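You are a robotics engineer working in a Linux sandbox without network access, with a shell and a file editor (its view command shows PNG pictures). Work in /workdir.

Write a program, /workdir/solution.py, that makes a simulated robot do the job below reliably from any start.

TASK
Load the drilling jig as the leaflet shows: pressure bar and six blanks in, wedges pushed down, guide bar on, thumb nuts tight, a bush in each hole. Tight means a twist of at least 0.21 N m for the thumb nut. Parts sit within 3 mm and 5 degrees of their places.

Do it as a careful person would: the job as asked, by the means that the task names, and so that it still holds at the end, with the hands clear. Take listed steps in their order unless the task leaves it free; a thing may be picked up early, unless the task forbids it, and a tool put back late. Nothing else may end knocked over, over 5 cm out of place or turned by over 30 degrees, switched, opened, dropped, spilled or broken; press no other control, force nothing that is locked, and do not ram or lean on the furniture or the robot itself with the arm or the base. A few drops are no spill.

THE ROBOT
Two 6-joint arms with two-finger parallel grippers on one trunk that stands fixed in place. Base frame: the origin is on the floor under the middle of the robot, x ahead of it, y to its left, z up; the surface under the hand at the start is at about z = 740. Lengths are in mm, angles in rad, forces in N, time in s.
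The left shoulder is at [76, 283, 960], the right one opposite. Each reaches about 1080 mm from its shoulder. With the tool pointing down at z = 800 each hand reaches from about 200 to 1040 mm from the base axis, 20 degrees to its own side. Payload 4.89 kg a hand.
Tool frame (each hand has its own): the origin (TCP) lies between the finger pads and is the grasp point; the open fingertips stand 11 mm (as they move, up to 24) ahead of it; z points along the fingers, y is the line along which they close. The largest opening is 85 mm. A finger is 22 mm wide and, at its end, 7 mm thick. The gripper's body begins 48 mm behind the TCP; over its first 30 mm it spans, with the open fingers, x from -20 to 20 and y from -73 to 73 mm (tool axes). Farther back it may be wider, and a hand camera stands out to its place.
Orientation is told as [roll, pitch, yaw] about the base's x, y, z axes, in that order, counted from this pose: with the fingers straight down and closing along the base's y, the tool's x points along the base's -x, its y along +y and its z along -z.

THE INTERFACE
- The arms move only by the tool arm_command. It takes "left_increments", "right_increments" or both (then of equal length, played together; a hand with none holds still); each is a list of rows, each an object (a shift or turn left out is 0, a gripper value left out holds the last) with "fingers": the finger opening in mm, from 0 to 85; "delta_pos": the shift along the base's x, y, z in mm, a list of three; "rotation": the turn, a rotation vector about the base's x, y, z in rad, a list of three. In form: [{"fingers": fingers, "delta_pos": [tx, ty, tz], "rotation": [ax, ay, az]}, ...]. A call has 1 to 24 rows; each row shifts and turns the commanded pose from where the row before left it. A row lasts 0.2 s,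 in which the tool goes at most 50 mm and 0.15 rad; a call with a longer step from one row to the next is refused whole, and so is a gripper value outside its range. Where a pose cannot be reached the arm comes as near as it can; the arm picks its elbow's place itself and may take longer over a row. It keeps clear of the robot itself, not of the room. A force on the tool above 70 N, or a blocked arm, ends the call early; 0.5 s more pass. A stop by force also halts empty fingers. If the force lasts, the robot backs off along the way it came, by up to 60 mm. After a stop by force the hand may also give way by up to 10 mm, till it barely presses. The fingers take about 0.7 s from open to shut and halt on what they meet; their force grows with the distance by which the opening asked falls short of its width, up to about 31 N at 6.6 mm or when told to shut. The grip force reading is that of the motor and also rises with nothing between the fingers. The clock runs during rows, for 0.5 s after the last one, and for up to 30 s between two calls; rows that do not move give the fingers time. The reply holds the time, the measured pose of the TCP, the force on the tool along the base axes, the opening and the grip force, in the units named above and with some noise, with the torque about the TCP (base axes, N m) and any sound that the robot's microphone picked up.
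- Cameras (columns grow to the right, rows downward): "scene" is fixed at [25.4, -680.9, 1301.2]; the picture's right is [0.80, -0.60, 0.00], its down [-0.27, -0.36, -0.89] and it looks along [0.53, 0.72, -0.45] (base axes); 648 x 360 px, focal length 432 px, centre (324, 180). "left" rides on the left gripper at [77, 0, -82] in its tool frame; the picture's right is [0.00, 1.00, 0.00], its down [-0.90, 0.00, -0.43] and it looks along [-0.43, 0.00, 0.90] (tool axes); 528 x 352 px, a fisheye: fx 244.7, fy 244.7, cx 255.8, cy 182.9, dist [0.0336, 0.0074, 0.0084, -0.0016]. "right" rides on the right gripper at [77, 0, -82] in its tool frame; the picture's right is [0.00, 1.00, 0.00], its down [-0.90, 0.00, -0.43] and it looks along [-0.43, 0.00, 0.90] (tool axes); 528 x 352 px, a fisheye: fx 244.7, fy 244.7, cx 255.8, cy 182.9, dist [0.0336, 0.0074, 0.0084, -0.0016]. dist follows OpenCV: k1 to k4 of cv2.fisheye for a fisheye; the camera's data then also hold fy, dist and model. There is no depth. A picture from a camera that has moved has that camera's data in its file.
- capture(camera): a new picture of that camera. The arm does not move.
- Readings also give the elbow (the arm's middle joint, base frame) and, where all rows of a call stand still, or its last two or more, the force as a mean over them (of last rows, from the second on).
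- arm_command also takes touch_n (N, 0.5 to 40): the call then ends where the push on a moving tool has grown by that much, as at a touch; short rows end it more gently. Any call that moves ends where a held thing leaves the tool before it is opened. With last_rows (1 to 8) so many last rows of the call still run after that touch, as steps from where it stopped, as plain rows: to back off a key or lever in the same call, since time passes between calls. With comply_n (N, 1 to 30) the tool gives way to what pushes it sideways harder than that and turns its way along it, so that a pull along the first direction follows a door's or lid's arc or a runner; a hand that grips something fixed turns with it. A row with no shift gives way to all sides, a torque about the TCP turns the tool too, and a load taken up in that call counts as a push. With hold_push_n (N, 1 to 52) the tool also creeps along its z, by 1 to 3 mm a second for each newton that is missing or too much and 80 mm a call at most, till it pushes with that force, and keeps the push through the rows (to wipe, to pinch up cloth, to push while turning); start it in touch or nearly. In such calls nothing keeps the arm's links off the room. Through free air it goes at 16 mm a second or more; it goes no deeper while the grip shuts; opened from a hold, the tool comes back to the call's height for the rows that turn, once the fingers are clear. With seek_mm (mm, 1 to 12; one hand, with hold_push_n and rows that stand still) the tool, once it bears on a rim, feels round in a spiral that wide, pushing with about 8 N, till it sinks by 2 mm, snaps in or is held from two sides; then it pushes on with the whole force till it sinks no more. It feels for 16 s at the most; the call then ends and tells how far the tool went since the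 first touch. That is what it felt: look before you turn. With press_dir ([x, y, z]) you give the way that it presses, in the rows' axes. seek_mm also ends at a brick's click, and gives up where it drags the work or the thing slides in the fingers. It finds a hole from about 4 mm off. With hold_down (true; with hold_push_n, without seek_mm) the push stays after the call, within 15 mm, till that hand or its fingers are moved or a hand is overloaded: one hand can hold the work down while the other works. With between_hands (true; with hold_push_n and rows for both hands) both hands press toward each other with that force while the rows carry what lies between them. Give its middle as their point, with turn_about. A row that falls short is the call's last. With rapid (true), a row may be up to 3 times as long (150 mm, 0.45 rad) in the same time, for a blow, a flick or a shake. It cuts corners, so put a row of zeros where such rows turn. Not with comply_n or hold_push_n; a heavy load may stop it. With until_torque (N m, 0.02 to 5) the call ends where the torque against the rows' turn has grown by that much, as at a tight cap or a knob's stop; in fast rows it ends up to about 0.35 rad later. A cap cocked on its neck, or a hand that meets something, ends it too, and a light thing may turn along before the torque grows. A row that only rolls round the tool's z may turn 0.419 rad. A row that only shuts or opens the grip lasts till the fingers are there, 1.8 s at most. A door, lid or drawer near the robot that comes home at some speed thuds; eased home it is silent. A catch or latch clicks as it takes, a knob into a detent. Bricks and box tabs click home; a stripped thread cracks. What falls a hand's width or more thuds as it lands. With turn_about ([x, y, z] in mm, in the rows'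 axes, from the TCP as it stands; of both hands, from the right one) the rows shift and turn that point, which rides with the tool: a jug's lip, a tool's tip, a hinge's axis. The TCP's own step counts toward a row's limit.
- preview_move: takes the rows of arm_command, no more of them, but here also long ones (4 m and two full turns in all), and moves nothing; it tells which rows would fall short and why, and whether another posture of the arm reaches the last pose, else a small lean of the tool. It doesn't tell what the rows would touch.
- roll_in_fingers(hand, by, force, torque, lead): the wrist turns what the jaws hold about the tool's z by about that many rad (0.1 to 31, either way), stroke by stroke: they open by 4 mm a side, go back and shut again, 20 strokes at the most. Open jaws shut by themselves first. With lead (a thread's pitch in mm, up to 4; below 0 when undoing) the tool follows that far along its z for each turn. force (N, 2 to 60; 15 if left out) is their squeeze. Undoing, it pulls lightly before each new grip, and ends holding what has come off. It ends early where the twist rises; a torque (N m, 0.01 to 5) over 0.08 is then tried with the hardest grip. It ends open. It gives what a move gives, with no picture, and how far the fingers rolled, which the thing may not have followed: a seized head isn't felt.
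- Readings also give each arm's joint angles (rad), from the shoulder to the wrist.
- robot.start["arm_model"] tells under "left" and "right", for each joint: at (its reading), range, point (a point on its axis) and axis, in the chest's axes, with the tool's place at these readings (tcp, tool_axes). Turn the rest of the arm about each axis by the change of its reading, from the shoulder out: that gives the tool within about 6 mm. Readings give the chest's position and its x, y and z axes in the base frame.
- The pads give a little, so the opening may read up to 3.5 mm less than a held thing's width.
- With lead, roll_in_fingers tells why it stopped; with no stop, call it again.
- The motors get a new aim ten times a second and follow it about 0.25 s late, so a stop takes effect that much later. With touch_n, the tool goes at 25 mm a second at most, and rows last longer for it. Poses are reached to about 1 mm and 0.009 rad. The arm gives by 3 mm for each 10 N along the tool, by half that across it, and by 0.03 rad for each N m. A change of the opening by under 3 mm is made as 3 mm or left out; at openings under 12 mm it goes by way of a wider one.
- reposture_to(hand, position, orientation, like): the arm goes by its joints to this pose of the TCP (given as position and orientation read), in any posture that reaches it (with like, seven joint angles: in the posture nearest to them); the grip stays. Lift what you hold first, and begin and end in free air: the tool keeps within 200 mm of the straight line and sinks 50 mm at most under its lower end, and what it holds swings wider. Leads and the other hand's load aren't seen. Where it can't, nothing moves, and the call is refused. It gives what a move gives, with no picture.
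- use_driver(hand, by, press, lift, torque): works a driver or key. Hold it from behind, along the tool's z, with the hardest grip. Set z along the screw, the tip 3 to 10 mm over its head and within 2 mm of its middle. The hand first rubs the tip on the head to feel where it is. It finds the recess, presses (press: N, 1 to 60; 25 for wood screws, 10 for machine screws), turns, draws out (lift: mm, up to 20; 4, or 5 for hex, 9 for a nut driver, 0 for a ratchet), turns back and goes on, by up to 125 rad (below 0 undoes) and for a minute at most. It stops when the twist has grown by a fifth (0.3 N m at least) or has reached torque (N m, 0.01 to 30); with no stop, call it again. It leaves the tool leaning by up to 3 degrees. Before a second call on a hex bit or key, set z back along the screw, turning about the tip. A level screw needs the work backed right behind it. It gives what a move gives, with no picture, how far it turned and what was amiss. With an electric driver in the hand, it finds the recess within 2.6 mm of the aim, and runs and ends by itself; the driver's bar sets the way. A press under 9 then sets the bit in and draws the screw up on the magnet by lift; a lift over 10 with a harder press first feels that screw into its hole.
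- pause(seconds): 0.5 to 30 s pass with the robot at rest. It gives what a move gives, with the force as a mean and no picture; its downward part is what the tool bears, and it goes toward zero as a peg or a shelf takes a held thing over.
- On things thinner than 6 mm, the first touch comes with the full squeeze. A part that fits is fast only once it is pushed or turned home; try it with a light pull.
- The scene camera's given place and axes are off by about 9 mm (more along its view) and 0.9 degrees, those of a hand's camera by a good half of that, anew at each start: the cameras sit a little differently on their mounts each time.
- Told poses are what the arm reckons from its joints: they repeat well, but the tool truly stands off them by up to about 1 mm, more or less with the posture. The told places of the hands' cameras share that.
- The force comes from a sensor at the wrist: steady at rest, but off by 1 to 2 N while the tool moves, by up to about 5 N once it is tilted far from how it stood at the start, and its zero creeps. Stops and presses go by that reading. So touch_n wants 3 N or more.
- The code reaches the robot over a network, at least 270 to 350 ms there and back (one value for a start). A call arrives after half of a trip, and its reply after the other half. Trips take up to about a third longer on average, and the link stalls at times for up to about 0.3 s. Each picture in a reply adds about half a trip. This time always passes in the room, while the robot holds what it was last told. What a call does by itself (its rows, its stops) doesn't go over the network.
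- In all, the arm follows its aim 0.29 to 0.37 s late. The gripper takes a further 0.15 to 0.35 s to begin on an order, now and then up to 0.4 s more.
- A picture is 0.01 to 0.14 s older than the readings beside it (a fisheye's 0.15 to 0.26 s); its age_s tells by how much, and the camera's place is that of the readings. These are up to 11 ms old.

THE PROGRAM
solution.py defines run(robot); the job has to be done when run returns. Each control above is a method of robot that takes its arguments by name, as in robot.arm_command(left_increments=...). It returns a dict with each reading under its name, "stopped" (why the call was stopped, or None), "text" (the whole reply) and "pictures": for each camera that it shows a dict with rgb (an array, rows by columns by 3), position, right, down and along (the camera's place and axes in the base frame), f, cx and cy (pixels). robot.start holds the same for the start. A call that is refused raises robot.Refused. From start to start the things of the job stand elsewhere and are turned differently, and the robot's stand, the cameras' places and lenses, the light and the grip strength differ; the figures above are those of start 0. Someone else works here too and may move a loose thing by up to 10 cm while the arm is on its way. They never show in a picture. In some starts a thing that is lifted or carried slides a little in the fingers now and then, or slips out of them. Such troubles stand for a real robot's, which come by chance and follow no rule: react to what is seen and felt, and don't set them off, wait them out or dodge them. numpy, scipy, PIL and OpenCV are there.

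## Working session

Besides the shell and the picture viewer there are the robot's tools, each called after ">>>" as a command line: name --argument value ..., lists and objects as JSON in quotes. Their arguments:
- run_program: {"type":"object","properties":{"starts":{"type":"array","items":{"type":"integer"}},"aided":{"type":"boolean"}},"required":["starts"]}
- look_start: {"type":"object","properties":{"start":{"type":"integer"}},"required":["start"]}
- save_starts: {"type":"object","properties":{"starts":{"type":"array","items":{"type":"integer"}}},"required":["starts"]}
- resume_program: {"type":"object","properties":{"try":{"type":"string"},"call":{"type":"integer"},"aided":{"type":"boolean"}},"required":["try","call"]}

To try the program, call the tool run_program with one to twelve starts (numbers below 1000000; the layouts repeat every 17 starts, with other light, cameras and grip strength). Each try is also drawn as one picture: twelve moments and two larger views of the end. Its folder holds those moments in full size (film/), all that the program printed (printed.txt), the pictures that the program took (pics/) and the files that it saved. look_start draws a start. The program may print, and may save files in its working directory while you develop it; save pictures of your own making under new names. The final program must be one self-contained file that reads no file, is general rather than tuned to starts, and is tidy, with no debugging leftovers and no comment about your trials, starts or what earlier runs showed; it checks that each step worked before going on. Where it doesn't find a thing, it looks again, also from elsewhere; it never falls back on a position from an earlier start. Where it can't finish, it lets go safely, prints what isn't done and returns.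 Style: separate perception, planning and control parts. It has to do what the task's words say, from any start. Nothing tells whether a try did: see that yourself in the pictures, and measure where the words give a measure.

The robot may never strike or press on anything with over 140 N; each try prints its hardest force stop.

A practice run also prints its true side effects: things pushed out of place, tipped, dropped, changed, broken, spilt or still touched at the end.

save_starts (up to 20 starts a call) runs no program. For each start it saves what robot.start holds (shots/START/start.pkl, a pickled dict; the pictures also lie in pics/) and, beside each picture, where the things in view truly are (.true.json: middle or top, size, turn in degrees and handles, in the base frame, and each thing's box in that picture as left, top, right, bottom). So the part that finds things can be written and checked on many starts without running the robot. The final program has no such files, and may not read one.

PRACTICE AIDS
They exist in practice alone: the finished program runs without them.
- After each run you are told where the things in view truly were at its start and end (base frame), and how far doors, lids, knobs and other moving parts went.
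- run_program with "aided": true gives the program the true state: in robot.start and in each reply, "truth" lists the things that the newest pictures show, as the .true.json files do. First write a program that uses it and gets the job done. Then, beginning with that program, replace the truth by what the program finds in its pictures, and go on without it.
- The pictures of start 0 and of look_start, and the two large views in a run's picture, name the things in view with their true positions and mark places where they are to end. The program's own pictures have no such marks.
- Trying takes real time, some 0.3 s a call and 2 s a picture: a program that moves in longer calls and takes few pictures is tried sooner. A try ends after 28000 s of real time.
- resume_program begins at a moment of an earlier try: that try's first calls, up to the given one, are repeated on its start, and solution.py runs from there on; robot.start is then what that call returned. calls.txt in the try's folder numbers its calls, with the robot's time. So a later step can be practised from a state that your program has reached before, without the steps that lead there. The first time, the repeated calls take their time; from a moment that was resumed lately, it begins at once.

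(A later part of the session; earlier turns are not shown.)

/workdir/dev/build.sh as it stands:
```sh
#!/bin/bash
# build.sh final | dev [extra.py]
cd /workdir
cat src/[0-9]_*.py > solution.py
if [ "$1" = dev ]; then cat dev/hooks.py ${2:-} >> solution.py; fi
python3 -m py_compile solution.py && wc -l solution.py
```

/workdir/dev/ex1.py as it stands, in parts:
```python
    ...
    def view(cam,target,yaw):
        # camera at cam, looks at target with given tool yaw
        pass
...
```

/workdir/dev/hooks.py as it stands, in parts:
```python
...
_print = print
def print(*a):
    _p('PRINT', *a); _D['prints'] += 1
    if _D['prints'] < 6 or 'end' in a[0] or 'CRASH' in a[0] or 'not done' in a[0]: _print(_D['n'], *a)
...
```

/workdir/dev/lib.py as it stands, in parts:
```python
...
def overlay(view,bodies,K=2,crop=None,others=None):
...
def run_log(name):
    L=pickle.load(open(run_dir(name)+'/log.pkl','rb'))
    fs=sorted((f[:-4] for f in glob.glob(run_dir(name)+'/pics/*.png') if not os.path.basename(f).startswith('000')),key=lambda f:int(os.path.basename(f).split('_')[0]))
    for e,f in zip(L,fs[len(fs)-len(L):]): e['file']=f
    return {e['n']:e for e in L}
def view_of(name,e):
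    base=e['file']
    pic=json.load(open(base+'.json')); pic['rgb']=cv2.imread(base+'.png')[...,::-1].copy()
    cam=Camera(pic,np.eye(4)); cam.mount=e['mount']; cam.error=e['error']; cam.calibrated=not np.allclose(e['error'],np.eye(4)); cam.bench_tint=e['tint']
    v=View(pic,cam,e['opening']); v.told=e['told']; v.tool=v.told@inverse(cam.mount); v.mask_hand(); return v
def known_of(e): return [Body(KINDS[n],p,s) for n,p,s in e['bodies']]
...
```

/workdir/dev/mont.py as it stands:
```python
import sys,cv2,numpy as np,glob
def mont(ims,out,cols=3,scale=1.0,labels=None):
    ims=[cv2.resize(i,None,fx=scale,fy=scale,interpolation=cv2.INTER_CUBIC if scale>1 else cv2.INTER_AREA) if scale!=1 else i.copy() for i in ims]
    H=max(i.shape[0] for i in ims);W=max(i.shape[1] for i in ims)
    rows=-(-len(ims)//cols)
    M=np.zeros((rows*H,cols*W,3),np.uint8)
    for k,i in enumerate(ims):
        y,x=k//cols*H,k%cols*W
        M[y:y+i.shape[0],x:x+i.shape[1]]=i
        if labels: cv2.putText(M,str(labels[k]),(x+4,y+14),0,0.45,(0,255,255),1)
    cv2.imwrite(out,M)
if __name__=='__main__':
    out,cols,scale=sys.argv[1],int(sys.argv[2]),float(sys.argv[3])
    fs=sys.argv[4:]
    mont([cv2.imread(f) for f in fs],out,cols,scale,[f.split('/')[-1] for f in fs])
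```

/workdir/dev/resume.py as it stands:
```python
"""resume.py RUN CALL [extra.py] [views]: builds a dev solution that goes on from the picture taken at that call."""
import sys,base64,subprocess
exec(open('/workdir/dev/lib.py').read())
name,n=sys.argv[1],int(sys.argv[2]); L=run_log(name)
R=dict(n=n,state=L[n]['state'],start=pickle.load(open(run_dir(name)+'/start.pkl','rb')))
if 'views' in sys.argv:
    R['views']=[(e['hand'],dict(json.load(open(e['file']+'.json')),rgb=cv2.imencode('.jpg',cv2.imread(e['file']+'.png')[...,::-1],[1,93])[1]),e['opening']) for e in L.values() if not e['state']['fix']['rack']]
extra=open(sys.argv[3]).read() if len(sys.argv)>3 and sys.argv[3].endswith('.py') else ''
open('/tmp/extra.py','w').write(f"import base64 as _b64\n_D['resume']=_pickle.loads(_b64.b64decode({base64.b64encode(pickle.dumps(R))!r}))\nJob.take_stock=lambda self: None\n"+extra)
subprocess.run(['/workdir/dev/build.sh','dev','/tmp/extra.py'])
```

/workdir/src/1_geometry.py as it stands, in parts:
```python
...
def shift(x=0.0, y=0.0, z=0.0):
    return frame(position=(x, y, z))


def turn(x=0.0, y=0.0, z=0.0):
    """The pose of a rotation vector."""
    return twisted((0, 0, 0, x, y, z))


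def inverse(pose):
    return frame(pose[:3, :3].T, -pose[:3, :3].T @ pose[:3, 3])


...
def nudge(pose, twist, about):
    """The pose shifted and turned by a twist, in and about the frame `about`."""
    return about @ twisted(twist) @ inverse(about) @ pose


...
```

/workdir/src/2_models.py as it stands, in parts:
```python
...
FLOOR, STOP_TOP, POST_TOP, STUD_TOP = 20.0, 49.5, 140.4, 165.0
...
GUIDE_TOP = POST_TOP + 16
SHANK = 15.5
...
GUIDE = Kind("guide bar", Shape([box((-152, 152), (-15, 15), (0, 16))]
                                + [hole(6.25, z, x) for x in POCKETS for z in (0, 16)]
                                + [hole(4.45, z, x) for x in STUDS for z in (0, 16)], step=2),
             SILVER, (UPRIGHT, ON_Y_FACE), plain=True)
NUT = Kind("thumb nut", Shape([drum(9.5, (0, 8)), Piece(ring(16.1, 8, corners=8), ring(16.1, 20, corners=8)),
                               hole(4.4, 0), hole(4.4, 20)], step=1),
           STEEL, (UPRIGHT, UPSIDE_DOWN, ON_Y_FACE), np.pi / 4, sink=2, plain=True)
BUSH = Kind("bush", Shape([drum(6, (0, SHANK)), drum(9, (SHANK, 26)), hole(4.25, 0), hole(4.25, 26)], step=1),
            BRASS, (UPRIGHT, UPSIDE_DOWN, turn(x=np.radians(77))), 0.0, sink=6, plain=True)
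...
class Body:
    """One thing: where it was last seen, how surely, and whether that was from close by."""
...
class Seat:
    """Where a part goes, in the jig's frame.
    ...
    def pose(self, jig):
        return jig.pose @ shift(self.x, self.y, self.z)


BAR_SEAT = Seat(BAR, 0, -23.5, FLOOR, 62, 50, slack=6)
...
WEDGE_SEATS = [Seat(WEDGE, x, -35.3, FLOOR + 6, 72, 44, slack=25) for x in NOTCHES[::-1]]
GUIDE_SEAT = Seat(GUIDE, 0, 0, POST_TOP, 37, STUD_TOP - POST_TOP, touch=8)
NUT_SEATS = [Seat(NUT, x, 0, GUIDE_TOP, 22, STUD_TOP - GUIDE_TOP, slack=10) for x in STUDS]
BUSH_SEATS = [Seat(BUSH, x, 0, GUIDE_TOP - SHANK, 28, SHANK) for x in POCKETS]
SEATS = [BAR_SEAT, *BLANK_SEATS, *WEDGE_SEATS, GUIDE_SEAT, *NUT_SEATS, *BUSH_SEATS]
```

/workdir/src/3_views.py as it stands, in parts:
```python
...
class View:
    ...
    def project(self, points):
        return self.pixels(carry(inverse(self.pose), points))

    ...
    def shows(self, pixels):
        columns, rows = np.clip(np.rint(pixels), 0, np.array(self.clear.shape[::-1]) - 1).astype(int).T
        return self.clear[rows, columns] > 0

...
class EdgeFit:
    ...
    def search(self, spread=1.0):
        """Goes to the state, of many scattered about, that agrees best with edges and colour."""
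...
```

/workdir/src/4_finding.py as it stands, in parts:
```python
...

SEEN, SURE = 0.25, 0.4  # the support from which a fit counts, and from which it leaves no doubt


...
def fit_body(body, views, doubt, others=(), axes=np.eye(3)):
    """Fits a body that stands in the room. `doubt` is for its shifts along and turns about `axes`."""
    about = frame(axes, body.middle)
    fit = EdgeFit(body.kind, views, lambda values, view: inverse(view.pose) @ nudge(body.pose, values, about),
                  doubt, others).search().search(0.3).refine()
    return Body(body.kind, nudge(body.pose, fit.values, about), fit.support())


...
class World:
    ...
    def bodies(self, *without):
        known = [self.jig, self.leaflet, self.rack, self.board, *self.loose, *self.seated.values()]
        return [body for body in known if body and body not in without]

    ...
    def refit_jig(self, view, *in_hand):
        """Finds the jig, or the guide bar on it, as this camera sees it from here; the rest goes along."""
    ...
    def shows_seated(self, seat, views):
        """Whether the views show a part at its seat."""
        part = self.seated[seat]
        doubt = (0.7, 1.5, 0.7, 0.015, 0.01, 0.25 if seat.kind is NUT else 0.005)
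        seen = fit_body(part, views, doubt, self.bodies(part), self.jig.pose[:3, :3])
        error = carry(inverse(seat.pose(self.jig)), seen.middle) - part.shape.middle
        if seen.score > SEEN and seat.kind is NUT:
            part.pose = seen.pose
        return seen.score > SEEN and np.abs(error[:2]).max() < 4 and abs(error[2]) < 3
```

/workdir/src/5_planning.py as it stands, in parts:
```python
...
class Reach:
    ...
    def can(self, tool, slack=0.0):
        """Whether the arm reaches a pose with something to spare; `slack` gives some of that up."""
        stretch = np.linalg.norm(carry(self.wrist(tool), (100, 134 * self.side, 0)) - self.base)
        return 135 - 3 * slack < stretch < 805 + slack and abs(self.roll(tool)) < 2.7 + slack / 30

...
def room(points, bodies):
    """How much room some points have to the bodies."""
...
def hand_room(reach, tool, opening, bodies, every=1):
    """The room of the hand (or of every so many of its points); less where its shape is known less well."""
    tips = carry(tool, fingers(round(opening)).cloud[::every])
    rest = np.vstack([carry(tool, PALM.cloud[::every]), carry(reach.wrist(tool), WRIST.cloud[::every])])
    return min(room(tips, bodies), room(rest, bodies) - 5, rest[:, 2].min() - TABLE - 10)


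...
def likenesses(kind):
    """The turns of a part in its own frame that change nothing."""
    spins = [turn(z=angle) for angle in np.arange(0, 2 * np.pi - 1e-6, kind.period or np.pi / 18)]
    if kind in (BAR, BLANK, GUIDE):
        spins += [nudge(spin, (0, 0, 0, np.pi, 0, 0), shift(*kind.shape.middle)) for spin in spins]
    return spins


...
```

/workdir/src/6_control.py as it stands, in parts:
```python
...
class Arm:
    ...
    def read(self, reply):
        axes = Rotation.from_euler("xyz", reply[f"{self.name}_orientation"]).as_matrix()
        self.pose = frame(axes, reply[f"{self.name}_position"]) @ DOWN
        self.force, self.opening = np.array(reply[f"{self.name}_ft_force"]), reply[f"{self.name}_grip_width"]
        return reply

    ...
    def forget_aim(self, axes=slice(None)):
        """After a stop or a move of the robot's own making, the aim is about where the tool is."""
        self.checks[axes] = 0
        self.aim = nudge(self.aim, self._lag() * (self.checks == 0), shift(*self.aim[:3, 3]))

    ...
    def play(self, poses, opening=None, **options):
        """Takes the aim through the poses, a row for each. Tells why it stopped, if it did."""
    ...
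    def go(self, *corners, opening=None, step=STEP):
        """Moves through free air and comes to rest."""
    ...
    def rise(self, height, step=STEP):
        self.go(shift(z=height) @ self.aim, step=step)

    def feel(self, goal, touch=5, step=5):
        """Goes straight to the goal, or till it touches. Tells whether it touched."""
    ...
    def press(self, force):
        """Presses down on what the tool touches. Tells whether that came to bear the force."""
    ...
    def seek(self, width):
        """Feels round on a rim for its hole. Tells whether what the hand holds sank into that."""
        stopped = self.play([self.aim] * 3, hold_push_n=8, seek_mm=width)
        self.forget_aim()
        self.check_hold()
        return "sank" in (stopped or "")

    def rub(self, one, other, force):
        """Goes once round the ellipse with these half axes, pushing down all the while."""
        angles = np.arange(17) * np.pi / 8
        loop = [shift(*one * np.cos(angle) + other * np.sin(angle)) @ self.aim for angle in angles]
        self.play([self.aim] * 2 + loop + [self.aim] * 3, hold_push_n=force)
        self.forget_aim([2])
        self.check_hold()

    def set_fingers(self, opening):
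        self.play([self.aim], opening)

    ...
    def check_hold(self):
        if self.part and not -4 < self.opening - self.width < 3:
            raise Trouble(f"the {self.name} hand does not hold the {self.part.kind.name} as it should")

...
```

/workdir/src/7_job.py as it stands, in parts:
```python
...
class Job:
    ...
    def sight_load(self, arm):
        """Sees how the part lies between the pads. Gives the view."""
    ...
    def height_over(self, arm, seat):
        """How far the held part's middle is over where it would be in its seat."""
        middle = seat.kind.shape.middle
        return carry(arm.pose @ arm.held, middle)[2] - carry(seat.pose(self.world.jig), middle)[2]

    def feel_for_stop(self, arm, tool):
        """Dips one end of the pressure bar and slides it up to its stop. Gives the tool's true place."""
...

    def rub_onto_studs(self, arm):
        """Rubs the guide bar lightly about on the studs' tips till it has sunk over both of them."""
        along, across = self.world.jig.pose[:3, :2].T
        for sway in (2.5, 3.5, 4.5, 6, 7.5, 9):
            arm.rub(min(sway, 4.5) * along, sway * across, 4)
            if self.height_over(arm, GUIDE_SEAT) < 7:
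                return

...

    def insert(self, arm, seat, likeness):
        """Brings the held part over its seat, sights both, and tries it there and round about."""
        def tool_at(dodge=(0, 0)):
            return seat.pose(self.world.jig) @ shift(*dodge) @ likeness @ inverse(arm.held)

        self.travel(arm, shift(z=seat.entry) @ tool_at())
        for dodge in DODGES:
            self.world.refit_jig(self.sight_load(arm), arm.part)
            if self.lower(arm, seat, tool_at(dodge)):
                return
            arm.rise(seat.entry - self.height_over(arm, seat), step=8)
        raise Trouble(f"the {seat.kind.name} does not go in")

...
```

```bash
cd /workdir; sed -n 188,270p runs/032_start56/log.txt | cut -c1-170
```

```text
[352 1169s]    feel False rest[ 0.3  1.  -0.5] rot[-0.1  0.1 -0.3] F[ 0.2 -0.4  0.4] w32.0
[354 1172s]    ! arm_command stopped in row 5 (left hand): the held thing left the tool; the commanded pose is now the measured one []
[354 1172s] PRINT trouble: the left arm did not arrive: stopped in row 5 (left hand): the held thing left the tool; the commanded pose is now the measured one
[364 1196s] found bush 0.77[786.  63.]z1
[364 1196s]    foreign False [786.2  63.5 753. ]
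[364 1196s] PLAN bush -17 left seat from [786.2  63.5 753. ] cost 0.0 0.2 0.4 yaw -150>-120 slant 0>0 open 32 28
[366 1201s]    fit1 bush 0.70 d[-0.4 -0.3  0. ] r[0. 0. 0.] err[-0.2 -0.9  0. ] tilt0
[368 1206s]    feel False rest[-0.2 -0.3 -0.8] rot[ 0.1 -0.1 -0.2] F[ 0.2 -0.1  0.6] w32.4
[372 1214s]    held bush 0.32 w17.9 F[-0.2  0.2 -0.2] T[-3. -3.  0.]  err[ 0.3 -0.9  0.6] tilt1
[372 1214s]    fit1 guide bar 0.76 d[-0.9 -0.9 -0.1] r[ 0.   0.  -0.1] err[-0.7 -0.6  0.2] tilt0
[374 1219s]    feel True rest[ 0.1 -0.5  4.3] rot[-0.2 -0.3 -0.2] F[-0.8 -0.1  1. ] w17.9
[377 1223s]    fit1 guide bar 0.79 d[ 0.3 -0.5 -0.5] r[ 0.  0. -0.] err[-0.4 -1.1 -0.2] tilt0
[377 1223s]    fit1 bush 0.86 d[ 0.1 -0.3  0.3] r[ 0.1  0.1 -0. ] err[-0.2 -1.3 -0.5] tilt0
[377 1223s] PLAN bush 17 right seat from [808.2 -91.7 753. ] cost 0.0 0.1 0.3 yaw 50>50 slant 0>0 open 32 28
[380 1234s]    fit1 bush 0.68 d[0.1 0.4 0. ] r[0. 0. 0.] err[ 1.3 -0.3  0. ] tilt0
[382 1239s]    feel False rest[-0.1  0.5  0.5] rot[ 0.1 -0.1 -0.1] F[0.4 1.4 1. ] w31.6
[386 1247s]    held bush 0.48 w17.6 F[0.  0.5 0.2] T[-5. -1.  1.]  err[ 0.5 -0.6 -0.5] tilt0
[386 1247s]    fit1 guide bar 0.82 d[1.2 0.9 0.5] r[-0.  -0.   0.1] err[ 0.8 -0.1  0.3] tilt0
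[388 1252s]    feel True rest[-0.3  0.1 14.4] rot[ 0.1 -0.2 -0.1] F[0.3 1.  0.9] w17.6
[390 1255s]    feel True rest[-0.5  0.3 14.9] rot[ 0.2 -0.  -0. ] F[-0.6  0.7  0.6] w17.6
[392 1259s]    feel True rest[-0.4  0.1 16.1] rot[ 0.2  0.1 -0.2] F[-1.9  2.5 -0.8] w17.6
[394 1263s]    feel True rest[-0.4  0.  14.2] rot[ 0.2 -0.   0.3] F[0.1 0.7 1.1] w17.6
[396 1267s]    feel True rest[-0.5  0.1 16.6] rot[0.3 0.2 0.1] F[ 0.1  0.5 -0.1] w17.6
[398 1270s]    feel True rest[-0.1  0.3 16.9] rot[-0.2  0.1  0. ] F[-0.5  1.1  0.1] w17.6
[400 1272s]    held bush 0.41 w17.6 F[0.2 0.9 0.1] T[-8.  2. -1.]  err[ 0.9 -0.9  0.1] tilt1
[400 1272s]    fit1 guide bar 0.80 d[-0.3  0.2  0.2] r[ 0.   0.  -0.1] err[0.5 0.1 0.5] tilt0
[402 1278s]    feel True rest[ 0.1  1.3 14.4] rot[-0.   0.   0.1] F[-1.4  2.6 -3.4] w17.6
[404 1282s]    feel True rest[ 0.3  0.6 16.9] rot[ 0.3  0.  -0.3] F[-0.4  1.3  0.5] w17.6
[406 1285s]    feel True rest[ 0.1  0.9 16.5] rot[ 0.1  0.2 -0.2] F[-0.2  1.4  0.4] w17.6
[408 1289s]    feel True rest[ 0.1  1.  14.3] rot[ 0.1 -0.   0.1] F[-0.3  1.   0.8] w17.6
[410 1293s]    feel True rest[-0.   0.9 16.5] rot[ 0.1 -0.1 -0.1] F[-0.1  0.8  0.1] w17.6
[412 1296s]    feel True rest[ 0.2  0.6 16.8] rot[ 0.1  0.2 -0.2] F[-0.3  2.   0.2] w17.6
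[414 1298s]    held bush 0.39 w17.6 F[ 0.1  0.8 -0.7] T[-9.  2.  0.]  err[ 1.2 -0.9  0.4] tilt0
[414 1298s]    fit1 guide bar 0.80 d[-0.5  0.2  0.1] r[ 0.  0. -0.] err[-0.1  0.2  0.6] tilt0
[416 1304s]    feel True rest[ 0.7 -0.8 14.2] rot[ 0.1 -0.  -0. ] F[ 0.2 -0.1 -4.1] w17.6
[418 1308s]    feel True rest[ 0.6 -0.7 14.4] rot[-0.   0.  -0.2] F[-0.3  0.2 -3.9] w17.6
[420 1312s]    feel True rest[ 0.6 -0.3 16.3] rot[ 0.2  0.1 -0.3] F[0.  1.1 0.4] w17.6
[422 1316s]    feel True rest[ 0.7 -0.8 14.8] rot[ 0.2 -0.1 -0. ] F[ 0.4  0.8 -0.7] w17.6
[424 1319s]    feel True rest[ 0.6 -0.6 16.2] rot[-0.   0.1 -0.1] F[ 0.3  1.3 -0.6] w17.6
[426 1322s]    feel True rest[ 0.4 -0.6 16.1] rot[ 0.2  0.2 -0.1] F[-0.2  1.2  0.6] w17.6
[428 1324s]    held bush 0.40 w17.6 F[ 0.7  0.6 -0.1] T[-6.  9. -1.]  err[ 0.1 -0.5  0.2] tilt0
[428 1324s]    fit1 guide bar 0.79 d[-0.1 -0.   0.1] r[ 0.  0. -0.] err[-0.1  0.2  0.7] tilt0
[430 1331s]    feel True rest[ 1.7 -0.3 14.7] rot[-0.  0. -0.] F[0.1 0.3 1.2] w17.6
[432 1334s]    feel True rest[ 2.1  0.  14.6] rot[-0.   0.  -0.1] F[-0.4  0.9  1. ] w17.6
[434 1339s]    feel True rest[ 1.7 -0.1  3.2] rot[-0.   0.  -0.2] F[0.4 1.  1.2] w17.6
[437 1343s]    fit1 guide bar 0.92 d[ 0.5 -0.1 -0.3] r[-0. -0.  0.] err[0.3 0.1 0.3] tilt0
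[437 1343s]    fit1 bush 0.87 d[0.3 0.  0.2] r[ 0.  -0.1  0. ] err[0.6 0.2 0. ] tilt0
[437 1343s] PLAN bush 51 right seat from [ 460.2 -234.2  753. ] cost 0.0 0.1 0.4 yaw 10>50 slant 0>0 open 32 28
[439 1349s]    fit1 bush 0.69 d[ 0.3 -0.6  0. ] r[0. 0. 0.] err[ 1.5 -0.8  0. ] tilt0
[441 1354s]    feel False rest[ 1.1 -0.4 -0.2] rot[0.1 0.  0.2] F[0.1 1.2 0.9] w31.6
[445 1362s]    held bush 0.49 w17.6 F[ 0.5  0.  -0.2] T[4. 6. 0.]  err[ 0.8 -0.9  3.3] tilt0
[445 1362s]    fit1 guide bar 0.79 d[ 0.3 -0.1  0. ] r[-0.  -0.   0.1] err[0.6 0.1 0.4] tilt0
[447 1366s]    feel True rest[ 0.9 -0.3 20.3] rot[0.1 0.1 0.2] F[0.  0.8 0. ] w17.6
[449 1368s]    held bush 0.49 w17.6 F[ 0.7  0.9 -0.6] T[-9. 10. -1.]  err[ 0.3 -0.7  3.1] tilt0
[449 1368s]    fit1 guide bar 0.80 d[0.1 0.2 0. ] r[-0. -0.  0.] err[0.7 0.3 0.4] tilt0
[451 1372s]    feel True rest[ 0.8 -0.8 21.3] rot[0.1 0.1 0.2] F[0.5 1.  0.4] w17.6
[453 1374s]    held bush 0.54 w17.6 F[ 0.7  0.6 -0.1] T[-5.  9. -1.]  err[ 0.7 -0.2  2.2] tilt0
[453 1374s]    fit1 guide bar 0.80 d[-0.2 -0.1  0. ] r[ 0.  0. -0.] err[0.5 0.1 0.4] tilt0
[455 1378s]    feel True rest[ 0.2 -0.3 18.2] rot[-0.1  0.2  0.2] F[-1.6 -1.8 -0.6] w17.6
[457 1380s]    held bush 0.55 w17.6 F[ 0.6  0.8 -0.1] T[-7.  9.  2.]  err[ 0.8 -0.7  3.2] tilt1
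[457 1380s]    fit1 guide bar 0.81 d[ 0.1 -0.2  0.1] r[ 0.  0. -0.] err[ 0.6 -0.   0.5] tilt0
[459 1385s]    feel True rest[0.8 0.3 6.1] rot[0.1 0.1 0.2] F[0.6 1.1 0.9] w17.6
[461 1389s]    feel True rest[ 0.9  0.5 16.3] rot[ 0.  -0.3 -0.2] F[-0.1  0.8  0.2] w17.6
[463 1393s]    feel True rest[ 0.5  0.4 15.9] rot[ 0.1 -0.1 -0.2] F[0.5 1.3 1.2] w17.6
[465 1397s]    feel True rest[1.1 0.5 6.2] rot[-0.2 -0.2  0. ] F[0.4 1.2 0.4] w17.6
[467 1401s]    feel True rest[ 0.7  0.5 16.1] rot[-0.1 -0.1 -0. ] F[-0.1  1.   0.5] w17.6
[469 1405s]    feel True rest[ 0.6  0.3 16. ] rot[-0.1 -0.   0. ] F[ 0.5  1.1 -0.2] w17.6
[471 1406s]    held bush 0.48 w17.6 F[0.  1.  0.1] T[-11.   1.   2.]  err[ 1.  -0.3  3.2] tilt0
[471 1406s]    fit1 guide bar 0.82 d[-0.6  0.4  0. ] r[ 0.   0.  -0.1] err[-0.   0.4  0.5] tilt0
[473 1412s]    feel True rest[ 0.1 -0.1 20. ] rot[-0.   0.   0.1] F[-0.3  1.  -0.6] w17.6
[475 1414s]    held bush 0.55 w17.6 F[ 0.3  0.7 -0.2] T[-7.  3.  0.]  err[ 0.4 -0.6  2.7] tilt1
[475 1414s]    fit1 guide bar 0.80 d[ 0.6 -0.3  0.1] r[-0.  -0.   0.1] err[0.6 0.  0.6] tilt0
[477 1418s]    feel True rest[ 0.9 -0.  20.9] rot[-0.   0.   0.1] F[0.  0.9 1.7] w17.6
[479 1420s]    held bush 0.56 w17.6 F[ 0.1  1.3 -0.8] T[-16.   3.   0.]  err[ 0.8 -0.3  2.2] tilt1
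[479 1420s]    fit1 guide bar 0.80 d[ 0.1  0.2 -0.2] r[-0. -0.  0.] err[0.7 0.2 0.4] tilt0
[481 1424s]    feel True rest[ 0.8 -0.6 19.5] rot[-0.   0.   0.1] F[ 0.5  0.3 -0.2] w17.6
[483 1426s]    held bush 0.53 w17.6 F[ 0.4  0.6 -0.2] T[-6.  5.  0.]  err[ 0.7 -0.2  2.4] tilt1
[483 1426s]    fit1 guide bar 0.80 d[-0.1 -0.2 -0. ] r[-0. -0.  0.] err[ 0.6 -0.   0.4] tilt0
[485 1430s]    feel True rest[ 0.6  0.5 21.1] rot[-0.   0.   0.1] F[0.3 1.2 1.7] w17.6
[487 1432s]    held bush 0.56 w17.6 F[ 0.2  1.  -0.7] T[-12.   3.  -1.]  err[ 0.2 -0.4  2.6] tilt1
[487 1432s]    fit1 guide bar 0.79 d[0.1 0.2 0.1] r[-0. -0.  0.] err[0.7 0.2 0.5] tilt0
[489 1436s]    feel True rest[ 0.5  0.2 21.1] rot[-0.   0.   0.1] F[0.4 1.1 1.4] w17.6
[490 1438s] PRINT trouble: the bush does not go in
```

```bash
cd /workdir; cat > dev/stats.py <<'E'
import sys,re,glob,collections,numpy as np
H=collections.defaultdict(list); N=collections.defaultdict(list)
for f in sorted(sum((glob.glob(f'runs/{p}*/log.txt') for p in sys.argv[1:]),[])):
    kind=None; held=False; n=0
    for l in open(f):
        m=re.search(r'PLAN (.*?) (-?[\d.]*) (left|right) (\w+)',l)
        if m or 'end;' in l:
            if kind and n: N[kind].append(n)
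            kind=m and m[4]=='seat' and m[1]; held=False; n=0
        if '   held' in l: held=True
        m=re.search(r'feel (\w+) rest\[(.*?)\]',l)
        if m and kind and held: H[kind].append(float(m[2].split()[2])-3); n+=1
for k in H:
    print(k,'heights',sorted(collections.Counter(np.floor(H[k]).astype(int).tolist()).items())); print('   feels',sorted(collections.Counter(N[k]).items()))
E
python3 dev/stats.py 024 025 032
```

```text
pressure bar heights [(-4, 21), (-3, 12), (-2, 1), (-1, 2), (0, 8), (1, 3), (7, 1)]
   feels [(3, 14), (6, 1)]
blank heights [(-4, 1), (-3, 6), (-2, 19), (-1, 49), (0, 36), (1, 5), (2, 2), (29, 2), (50, 4)]
   feels [(1, 73), (2, 2), (3, 14), (5, 1)]
wedge heights [(-1, 3), (0, 20), (1, 4), (4, 33), (5, 24), (44, 3)]
   feels [(1, 14), (5, 13), (8, 1)]
guide bar heights [(-2, 1), (-1, 2), (0, 7), (1, 1), (12, 2)]
   feels [(1, 13)]
thumb nut heights [(5, 1), (6, 2), (7, 15), (8, 2), (9, 3)]
   feels [(1, 21), (2, 1)]
bush heights [(0, 20), (1, 32), (2, 2), (3, 3), (4, 1), (9, 3), (10, 17), (11, 20), (12, 17), (13, 16), (14, 2), (15, 1), (16, 1), (17, 3), (18, 3)]
   feels [(1, 23), (2, 12), (3, 16), (5, 2), (15, 1), (21, 1)]
```

```bash
cd /workdir; cat > dev/ex41.py <<'E'
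def _exp(self):
    arm, w, seat = self.right, self.world, BUSH_SEATS[3]
    like = max(likenesses(BUSH), key=lambda l: np.trace((inverse(seat.pose(w.jig) @ l) @ arm.pose @ arm.held)[:3, :3]))
    along, across = w.jig.pose[:3, :2].T
    for off in [(0, 0), (1.2, 0), (-1.2, 0), (0, -1.3), (0, 1.3), (2, 2), (-2, -2), (-2, 2), (2, -2), (0, 0)]:
        w.refit_jig(self.sight_load(arm), arm.part)
        tool = seat.pose(w.jig) @ shift(*off) @ like @ inverse(arm.held)
        arm.go(shift(z=seat.mouth + 5) @ tool, step=12)
        arm.feel(shift(z=-3) @ tool, touch=seat.touch, step=2)
        hs = [self.height_over(arm, seat)]
        for r in (1.5, 2, 2.5, 3):
            if hs[-1] < 6.5: break
            arm.rub(r * along, r * across, 4); hs.append(self.height_over(arm, seat))
        _print(off, np.round(hs, 1), arm.force, arm.opening)
        arm.rise(seat.entry - self.height_over(arm, seat), step=8)
    _print(''.join(l for l in open('log.txt') if 'SLID' in l))
Job.steps = lambda self: [('exp', partial(_exp, self))]
Job.recover = lambda self: None
Job.withdraw = lambda self: None
ATTEMPTS = 1
E
python3 dev/resume.py 032_start56 386 dev/ex41.py
```

```text
1797 solution.py
```

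>>> resume_program --try "runs/032_start56" --call 386 --aided true

```text
start 56: the program ran to its end; ended at 1527 s after 80 calls; force stops 0; side effects: dj bush1 is still touched; picture: runs/041_start56/film.png
truly, at the start (base frame, mm): pressure bar middle [409.0, -104.0, 765.0], turned 174.0 degrees; guide bar middle [672.0, -249.0, 748.0], turned 2.0 degrees; slat blank middle [625.0, 289.0, 806.0], turned -117.0 degrees; slat blank middle [668.0, 267.0, 806.0], turned -117.0 degrees; slat blank middle [710.0, 245.0, 806.0], turned -117.0 degrees; slat blank middle [753.0, 223.0, 806.0], turned -117.0 degrees; slat blank middle [685.0, 195.0, 806.0], turned -117.0 degrees; slat blank middle [727.0, 173.0, 806.0], turned -117.0 degrees; clamping wedge middle [599.0, 239.0, 786.0], turned -117.0 degrees; clamping wedge middle [642.0, 217.0, 786.0], turned -117.0 degrees; drill bush middle [807.0, -91.0, 753.0], turned 173.0 degrees; drill bush middle [671.0, -413.0, 753.0], turned -92.0 degrees; drill bush middle [459.0, -234.0, 753.0], turned 174.0 degrees; drill bush middle [567.0, -125.0, 753.0], turned 55.0 degrees; drill bush middle [758.0, -182.0, 753.0], turned 86.0 degrees; drill bush middle [786.0, 65.0, 753.0], turned -56.0 degrees
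truly, at the end (base frame, mm): pressure bar middle [667.0, -29.0, 785.0], turned -90.0 degrees; guide bar middle [689.0, -31.0, 888.0], turned 90.0 degrees; slat blank middle [688.0, 55.0, 820.0], turned -90.0 degrees; slat blank middle [688.0, 21.0, 820.0], turned -90.0 degrees; slat blank middle [688.0, -47.0, 820.0], turned -90.0 degrees; slat blank middle [688.0, -115.0, 820.0], turned -90.0 degrees; slat blank middle [688.0, -13.0, 820.0], turned -90.0 degrees; slat blank middle [688.0, -81.0, 820.0], turned -90.0 degrees; clamping wedge middle [653.0, -81.0, 806.0], turned -90.0 degrees; clamping wedge middle [653.0, 21.0, 806.0], turned -90.0 degrees; drill bush middle [689.0, -48.0, 922.0], turned 172.0 degrees; drill bush middle [671.0, -413.0, 753.0], turned -92.0 degrees; drill bush middle [459.0, -234.0, 753.0], turned 174.0 degrees; drill bush middle [689.0, 20.0, 894.0], turned 145.0 degrees; drill bush middle [688.0, 54.0, 894.0], turned 136.0 degrees; drill bush middle [689.0, -14.0, 894.0], turned -35.0 degrees
(0, 0) [11.6 10.6 10.4 10.2 10. ] [-2.3  1.7  4.2] 17.6
(1.2, 0) [11.5 11.4 11.  10.5 10.1] [-1.9  1.8  4.7] 17.6
(-1.2, 0) [13.9 11.9 11.4 10.5  9.8] [1.  1.5 4.9] 17.6
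(0, -1.3) [13.3 11.  10.8 10.2  9.7] [0.5 1.2 4.6] 17.6
(0, 1.3) [15.  11.7 11.2 10.5  9.7] [-1.8  2.7  3.4] 17.6
(2, 2) [15.  15.  14.  13.3 11.2] [-3.9  3.2  3.3] 17.6
(-2, -2) [14.6 13.3 11.1 10.9 10.5] [ 2.9 -2.5  4.8] 17.6
(-2, 2) [14.7 13.4 11.2  9.9  9.1] [-1.5  1.8  3.9] 17.6
(2, -2) [14.6 14.5 13.4 10.6  9.7] [-1.1 -1.4  4.7] 17.6
(0, 0) [13.9 12.6 10.2  9.3  8.8] [-2.4  2.1  4.6] 17.6
[451 1470s]    held bush 0.54 w17.6 F[ 0.9  1.  -0.1] T[-11.  13.   0.] SLID d[ 0.  0. -0.] r[0.  4.1 0. ] err[ 0.8 -0.4 -1.1] tilt9

466 end; cpu 2 seated 15
```

```bash
cd /workdir; python3 - <<'E'
s=open('dev/ex41.py').read()
s=s.replace("for r in (1.5, 2, 2.5, 3):","for r in (10, 15, 20, 28):").replace("arm.rub(r * along, r * across, 4);","arm.press(r);").replace("[(0, 0), (1.2, 0), (-1.2, 0), (0, -1.3), (0, 1.3), (2, 2), (-2, -2), (-2, 2), (2, -2), (0, 0)]","[(0, 0), (1.2, 0), (-1.2, 0), (0, -1.3), (0, 1.3)]")
open('dev/ex42.py','w').write(s)
E
python3 dev/resume.py 032_start56 386 dev/ex42.py
```

```text
1797 solution.py
```

>>> resume_program --try "runs/032_start56" --call 386 --aided true

```text
start 56: the program ran to its end; ended at 1369 s after 68 calls; force stops 0; side effects: dj bar is still touched; dj bush1 is still touched; picture: runs/042_start56/film.png
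truly, at the start (base frame, mm): pressure bar middle [409.0, -104.0, 765.0], turned 174.0 degrees; guide bar middle [672.0, -249.0, 748.0], turned 2.0 degrees; slat blank middle [625.0, 289.0, 806.0], turned -117.0 degrees; slat blank middle [668.0, 267.0, 806.0], turned -117.0 degrees; slat blank middle [710.0, 245.0, 806.0], turned -117.0 degrees; slat blank middle [753.0, 223.0, 806.0], turned -117.0 degrees; slat blank middle [685.0, 195.0, 806.0], turned -117.0 degrees; slat blank middle [727.0, 173.0, 806.0], turned -117.0 degrees; clamping wedge middle [599.0, 239.0, 786.0], turned -117.0 degrees; clamping wedge middle [642.0, 217.0, 786.0], turned -117.0 degrees; drill bush middle [807.0, -91.0, 753.0], turned 173.0 degrees; drill bush middle [671.0, -413.0, 753.0], turned -92.0 degrees; drill bush middle [459.0, -234.0, 753.0], turned 174.0 degrees; drill bush middle [567.0, -125.0, 753.0], turned 55.0 degrees; drill bush middle [758.0, -182.0, 753.0], turned 86.0 degrees; drill bush middle [786.0, 65.0, 753.0], turned -56.0 degrees
truly, at the end (base frame, mm): pressure bar middle [667.0, -29.0, 785.0], turned -90.0 degrees; guide bar middle [689.0, -31.0, 888.0], turned 90.0 degrees; slat blank middle [688.0, 55.0, 820.0], turned -90.0 degrees; slat blank middle [688.0, 21.0, 820.0], turned -90.0 degrees; slat blank middle [688.0, -47.0, 820.0], turned -90.0 degrees; slat blank middle [688.0, -115.0, 820.0], turned -90.0 degrees; slat blank middle [688.0, -13.0, 820.0], turned -90.0 degrees; slat blank middle [688.0, -81.0, 820.0], turned -90.0 degrees; clamping wedge middle [653.0, -81.0, 806.0], turned -90.0 degrees; clamping wedge middle [653.0, 21.0, 806.0], turned -90.0 degrees; drill bush middle [689.0, -48.0, 906.0], turned 174.0 degrees; drill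 bush middle [671.0, -413.0, 753.0], turned -92.0 degrees; drill bush middle [459.0, -234.0, 753.0], turned 174.0 degrees; drill bush middle [689.0, 20.0, 894.0], turned 145.0 degrees; drill bush middle [688.0, 54.0, 894.0], turned 136.0 degrees; drill bush middle [689.0, -14.0, 894.0], turned -35.0 degrees
(0, 0) [11.6 10.2 10.   8.2 -1.7] [-1.1  2.7 23.7] 17.6
(1.2, 0) [14.3 14.2 14.2 13.8  4.5] [ 0.5  8.1 27.9] 17.2
(-1.2, 0) [11.3 11.3 11.3 11.3 11.3] [-0.9 -0.8 26.9] 17.2
(0, -1.3) [15.3 15.3 15.2 11.2 11.1] [ 1.6  2.5 27.3] 17.2
(0, 1.3) [13.7 11.  11.  10.9 10.9] [-5.7  3.1 28.8] 17.2
[404 1279s]    held bush 0.54 w17.6 F[ 0.9  0.4 -0.6] T[-3. 12.  0.] SLID d[ 0.   0.  -6.5] r[0. 0. 0.] err[ 0.9  0.1 -1.3] tilt1
[418 1304s]    held bush 0.58 w17.2 F[ 0.2  0.7 -0.3] T[-6.  4.  1.] SLID d[-1.9  0.  -5.9] r[0.  3.7 0. ] err[1.2 1.4 0. ] tilt9

454 end; cpu 1 seated 15
```

```bash
cd /workdir; cat > dev/ex43.py <<'E'
def _exp(self):
    arm, w, seat = self.right, self.world, BUSH_SEATS[3]
    like = max(likenesses(BUSH), key=lambda l: np.trace((inverse(seat.pose(w.jig) @ l) @ arm.pose @ arm.held)[:3, :3]))
    for off in [(0, 0), (1.2, 0), (-1.2, 0), (0, -1.3), (0, 1.3), (2, 2), (-2, -2), (-2, 2), (2, -2), (0, 0)]:
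        w.refit_jig(self.sight_load(arm), arm.part)
        tool = seat.pose(w.jig) @ shift(*off) @ like @ inverse(arm.held)
        arm.go(shift(z=seat.mouth + 5) @ tool, step=12)
        arm.feel(shift(z=-3) @ tool, touch=seat.touch, step=2)
        hs = [self.height_over(arm, seat)]
        for a in (-25, -25, 25, 25, 25, 25):
            if hs[-1] < 6.5: break
            about = shift(*(arm.aim @ arm.held)[:3, 3])
            arm.play([nudge(arm.aim, (0, 0, 0, 0, 0, np.radians(a) * k), about) for k in np.r_[0, np.linspace(0, 1, 10), 1, 1, 1]], hold_push_n=4); arm.forget_aim([2])
            hs.append(self.height_over(arm, seat))
        _print(off, np.round(hs, 1), arm.force, arm.opening)
        arm.rise(seat.entry - self.height_over(arm, seat), step=8)
    _print(''.join(l for l in open('log.txt') if 'SLID' in l))
Job.steps = lambda self: [('exp', partial(_exp, self))]
Job.recover = lambda self: None
Job.withdraw = lambda self: None
ATTEMPTS = 1
E
python3 dev/resume.py 032_start56 386 dev/ex43.py
```

```text
1798 solution.py
```

>>> resume_program --try "runs/032_start56" --call 386 --aided true

```text
start 56: the program ran to its end; ended at 1441 s after 72 calls; force stops 0; side effects: dj bush1 is still touched; picture: runs/043_start56/film.png
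truly, at the start (base frame, mm): pressure bar middle [409.0, -104.0, 765.0], turned 174.0 degrees; guide bar middle [672.0, -249.0, 748.0], turned 2.0 degrees; slat blank middle [625.0, 289.0, 806.0], turned -117.0 degrees; slat blank middle [668.0, 267.0, 806.0], turned -117.0 degrees; slat blank middle [710.0, 245.0, 806.0], turned -117.0 degrees; slat blank middle [753.0, 223.0, 806.0], turned -117.0 degrees; slat blank middle [685.0, 195.0, 806.0], turned -117.0 degrees; slat blank middle [727.0, 173.0, 806.0], turned -117.0 degrees; clamping wedge middle [599.0, 239.0, 786.0], turned -117.0 degrees; clamping wedge middle [642.0, 217.0, 786.0], turned -117.0 degrees; drill bush middle [807.0, -91.0, 753.0], turned 173.0 degrees; drill bush middle [671.0, -413.0, 753.0], turned -92.0 degrees; drill bush middle [459.0, -234.0, 753.0], turned 174.0 degrees; drill bush middle [567.0, -125.0, 753.0], turned 55.0 degrees; drill bush middle [758.0, -182.0, 753.0], turned 86.0 degrees; drill bush middle [786.0, 65.0, 753.0], turned -56.0 degrees
truly, at the end (base frame, mm): pressure bar middle [667.0, -29.0, 785.0], turned -90.0 degrees; guide bar middle [689.0, -31.0, 888.0], turned 90.0 degrees; slat blank middle [688.0, 55.0, 820.0], turned -90.0 degrees; slat blank middle [688.0, 21.0, 820.0], turned -90.0 degrees; slat blank middle [688.0, -47.0, 820.0], turned -90.0 degrees; slat blank middle [688.0, -115.0, 820.0], turned -90.0 degrees; slat blank middle [688.0, -13.0, 820.0], turned -90.0 degrees; slat blank middle [688.0, -81.0, 820.0], turned -90.0 degrees; clamping wedge middle [653.0, -81.0, 806.0], turned -90.0 degrees; clamping wedge middle [653.0, 21.0, 806.0], turned -90.0 degrees; drill bush middle [689.0, -48.0, 922.0], turned 149.0 degrees; drill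 bush middle [671.0, -413.0, 753.0], turned -92.0 degrees; drill bush middle [459.0, -234.0, 753.0], turned 174.0 degrees; drill bush middle [689.0, 20.0, 894.0], turned 145.0 degrees; drill bush middle [688.0, 54.0, 894.0], turned 136.0 degrees; drill bush middle [689.0, -14.0, 894.0], turned -35.0 degrees
(0, 0) [11.7  3.5] [0.  0.4 0.6] 17.6
(1.2, 0) [11.7  6.6  0.4] [-0.7  1.8  4.6] 17.6
(-1.2, 0) [11.4  5.7] [0.2 0.6 0.3] 17.6
(0, -1.3) [11.5  8.   0.1] [ 3.2 -0.9  1.6] 17.6
(0, 1.3) [11.2  6.5] [-4.5  0.3  1.3] 17.6
(2, 2) [15. 15. 15. 15. 15. 15. 15.] [0.  0.5 3.4] 17.6
(-2, -2) [15.4 15.4 15.4 15.4 15.4 14.2 13.4] [ 1.6 -3.1  3.1] 17.6
(-2, 2) [15.4 15.4 15.4 15.3 15.3 15.3 15.3] [0.  0.4 3. ] 17.6
(2, -2) [15.  14.5 14.  13.9 14.1 14.2 14. ] [2.4 3.4 3.1] 17.6
(0, 0) [11.8  5.3] [0.5 0.8 0.2] 17.6

458 end; cpu 2 seated 15
```

```bash
cd /workdir; python3 - <<'E'
import re
p='src/6_control.py'; s=open(p).read()
a=s.index('    def rub(self'); b=s.index('    def set_fingers')
s=s[:a]+'''    def rub(self, poses):
        """Goes through the poses at whatever height makes it push down lightly."""
        self.play([self.aim] * 2 + poses + [poses[-1]] * 3, hold_push_n=4)
        self.forget_aim([2])
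        self.check_hold()

'''+s[b:]
open(p,'w').write(s)
p='src/7_job.py'; s=open(p).read()
a=s.index('    def rub_onto_studs'); b=s.index('    def insert(')
s=s[:a]+'''    def sink(self, arm, seat):
        """Feels straight down to the seat from where the part is. Tells whether it is in."""
        arm.feel(shift(z=-3 - self.height_over(arm, seat)) @ arm.pose, touch=seat.touch, step=2)
        return self.height_over(arm, seat) < seat.slack

    def rub_onto_studs(self, arm, seat):
        """Rubs the guide bar about on the studs' tips, in ever wider loops, till it has sunk over both."""
        along, across = self.world.jig.pose[:3, :2].T
        for sway in (2.5, 3.5, 4.5, 5.5, 6.5, 6.5):
            arm.rub([shift(*min(sway, 4.5) * np.cos(angle) * along + sway * np.sin(angle) * across) @ arm.aim
                     for angle in np.linspace(0, 2 * np.pi, 17)] + [arm.aim])
            if self.height_over(arm, seat) < 7:
                break
        return self.sink(arm, seat)

    def twist_home(self, arm, seat, tool):
        """Twists a bush that sticks in its hole to and fro, as far as the hand has room."""
        def turned(pose, angle):
            return nudge(pose, (0, 0, 0, 0, 0, angle), shift(*(tool @ arm.held)[:3, 3]))

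        def is_clear(angle):
            pose = turned(shift(z=1) @ tool, angle)
            return arm.reach.can(pose) and hand_room(arm.reach, pose, arm.width + 5, self.world.bodies()) > 1

        now = 0.0
        for most in (0.5, -0.5, 1.0, -1.0):
            angle = max(itertools.takewhile(is_clear, np.linspace(0, most, 6)[1:]), key=abs, default=0.0)
            arm.rub([turned(arm.aim, part) for part in np.linspace(0, angle - now, 17)])
            now = angle
            if self.height_over(arm, seat) < SHANK - 7 and self.sink(arm, seat):
                return True
        return False

    def lower(self, arm, seat, tool):
        """Feels the held part's way down to where the tool would have it seated. Tells whether it is in."""
        if seat is BAR_SEAT:
            tool = self.feel_for_stop(arm, tool)
        else:
            arm.go(shift(z=seat.mouth + 5) @ tool, step=12)
        if seat is GUIDE_SEAT:
            return self.rub_onto_studs(arm, seat)
        arm.feel(shift(z=-3) @ tool, touch=seat.touch, step=2)
        if seat.kind is NUT and not arm.seek(5):
            return False
        if seat.kind is BUSH and seat.slack < self.height_over(arm, seat) < SHANK - 1:
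            return self.twist_home(arm, seat, tool)
        return self.height_over(arm, seat) < seat.slack

'''+s[b:]
open(p,'w').write(s)
p='src/2_models.py'; s=open(p).read()
s=s.replace("GUIDE_SEAT = Seat(GUIDE, 0, 0, POST_TOP, 37, STUD_TOP - POST_TOP, touch=8)","GUIDE_SEAT = Seat(GUIDE, 0, 0, POST_TOP, 37, STUD_TOP - POST_TOP, touch=8, slack=21)")
s=s.replace("Seat(BUSH, x, 0, GUIDE_TOP - SHANK, 28, SHANK)","Seat(BUSH, x, 0, GUIDE_TOP - SHANK, 28, SHANK, slack=6.5)")
open(p,'w').write(s)
E
cat > /tmp/t.py <<'E'
exec(open('/workdir/dev/lib.py').read())
for name,n in (('034_start39',233),('035_start39',233),('037_start39',226),('039_start39',228),('038_start39',247)):
    L=run_log(name); e=L[n]; v=view_of(name,e); B=known_of(e); jig=B[0]
    g=[b for b in B if b.kind is GUIDE][0]; others=[b for b in B if b is not g]
    out=[]
    for tilt,z in ((0,0),(0.075,12),(-0.075,12),(0,25)):
        b=Body(GUIDE,g.pose@shift(z=z)@turn(y=tilt))
        s=fit_body(b,[v],(1,2,1.5,0.015,0.01,0.01),others,jig.pose[:3,:3]); out.append(f'{s.score:.2f} {s.middle-g.middle}')
    print(name,out)
E
python3 /tmp/t.py
```

```text
034_start39 ['0.64 [1.07 1.15 3.91]', '0.93 [ 1.5   0.66 14.24]', '0.54 [ 1.49  0.29 11.33]', '0.63 [ 1.83 -1.35 19.23]']
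035_start39 ['0.31 [-2.46  0.69  0.38]', '0.62 [-1.03  1.47 18.8 ]', '0.71 [-0.95 -3.14 18.3 ]', '0.94 [-0.8  -3.45 25.62]']
037_start39 ['0.81 [ 7.38 -0.04 -0.18]', '0.54 [ 6.39 -0.46 11.83]', '0.19 [ 3.1   1.22 10.3 ]', '0.19 [ 4.86  0.41 25.42]']
039_start39 ['0.93 [-0.81  0.49 -0.06]', '0.75 [-0.58 -0.2   5.54]', '0.44 [-0.15 -0.05  8.25]', '0.42 [ 0.49  1.33 18.47]']
038_start39 ['0.92 [-1.13  1.31  0.1 ]', '0.71 [-1.17  0.59  6.23]', '0.65 [-0.93 -1.73  6.73]', '0.33 [-0.3   1.41 25.8 ]']
```

```bash
cd /workdir; python3 - <<'E'
p='src/4_finding.py'; s=open(p).read()
s=s.replace('''        return seen.score > SEEN and np.abs(error[:2]).max() < 4 and abs(error[2]) < 3''','''        bare = seat is GUIDE_SEAT and NUT_SEATS[0] not in self.seated
        return seen.score > (PLAIN if bare else SEEN) and np.abs(error[:2]).max() < 4 and abs(error[2]) < 3''')
s=s.replace('''SEEN, SURE = 0.25, 0.4  # the support from which a fit counts, and from which it leaves no doubt
''','''# The support from which a fit counts, from which it leaves no doubt, and that of a big thing in plain view.
SEEN, SURE, PLAIN = 0.25, 0.4, 0.65
''')
open(p,'w').write(s)
E
cat runs/032_start44/log.txt | cut -c1-200; cat > /tmp/t.py <<'E'
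exec(open('/workdir/dev/lib.py').read())
name='032_start44'; L=run_log(name)
for n,e in L.items():
    T=[t for t in e['truth'] if t['name']=='drill bush' and t['tilt']>10]
    if T: print(n,T[0]); break
ims=[]
for n,e in L.items():
    v=view_of(name,e); p=np.array([697,-85,749.])
    d=np.linalg.norm(v.pose[:3,3]-p); px=v.project(p[None])
    if v.shows(px)[0] and d<420: ims.append((n,overlay(v,[],5,(p,24))))
print(len(ims)); mont([i for n,i in ims],'/tmp/o.png',6,1.0,[str(n) for n,i in ims])
E
python3 /tmp/t.py
```

```text
[18 31s] fixture jig 0.52 [644.6  16.3 734.3] -89.7
[18 31s] fixture leaflet 0.66 [769.8 134.2 735.9] -6.2
[30 61s] calibrated 6 0.56 [637.5  20.3 739.5] -90.0 mount [-4.6  5.6  6. ] [-0.6  5.5 -4.9]
[43 91s] calibrated 6 0.60 [637.9  20.  739.7] -90.0 mount [ 3.9 -7.6 -8.1] [-4.4 -0.9  9.2]
[43 91s] fixture rack 0.56 [563.5 263.5 740. ] 88.6
[43 91s] racked b0.55 b0.52 w0.53 w0.58 b0.49 b0.52 b0.50 b0.54
[43 91s] fixture bush board 0.67 [ 652.7 -284.8  740. ] 180.0
[43 91s] found pressure bar 0.77[536.  10.]z1 0.34[547.  10.]z0 0.30[593. 419.]z0
[43 91s] found guide bar 0.83[463. -41.]z1
[43 91s] found thumb nut 0.65[ 500. -250.]z1 0.58[ 469. -404.]z1
[43 91s] found bush 0.65[708.  29.]z1 0.58[ 645. -187.]z1 0.55[ 717. -186.]z1 0.52[ 814. -162.]z1 0.49[ 810. -335.]z1 0.32[696. -88.]z0
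[43 91s] PLAN bush  right put_aside from [707.5  29.  753. ] cost 0.0 0.1 0.1 yaw -0>-10 slant 0>0 open 32 28
[45 126s]    fit1 bush 0.75 d[0.2 0.2 0. ] r[0. 0. 0.] err[-0.3  0.2  0. ] tilt0
[47 131s]    feel False rest[0.6 0.3 0.4] rot[-0.2 -0.1  0.3] F[0.4 0.5 0. ] w32.0
[51 141s]    held bush 0.53 w17.6 F[ 0.8  0.4 -0.3] T[-7. 12.  3.]  err[-0.5  1.  -0.8] tilt1
[53 147s]    feel True rest[-0.1 -0.1  3.8] rot[ 0.1 -0.  -0.2] F[1.  0.4 0.6] w17.6
[55 152s] PRINT trouble: there is no room to grip the bush
[55 152s] PRINT trouble: there is no room to grip the bush
[55 152s] PRINT trouble: there is no room to grip the bush
[55 152s] PRINT trouble: there is no room to grip the bush
[55 152s] PRINT trouble: there is no room to grip the bush
[57 164s] PRINT not done: room made, pressure bar in place, blank in place, blank in place, blank in place, blank in place, blank in place, blank in place, pressure bar against the blanks, wedge in pl
[57 164s] PRINT end; cpu 91 seated 0
3 {'name': 'drill bush', 'centre': [697.0, -85.0, 748.0], 'size': [18.0, 18.0, 26.0], 'yaw': 85.0, 'tilt': 77, 'foot_top_z': [735.0, 761.0]}
14
```

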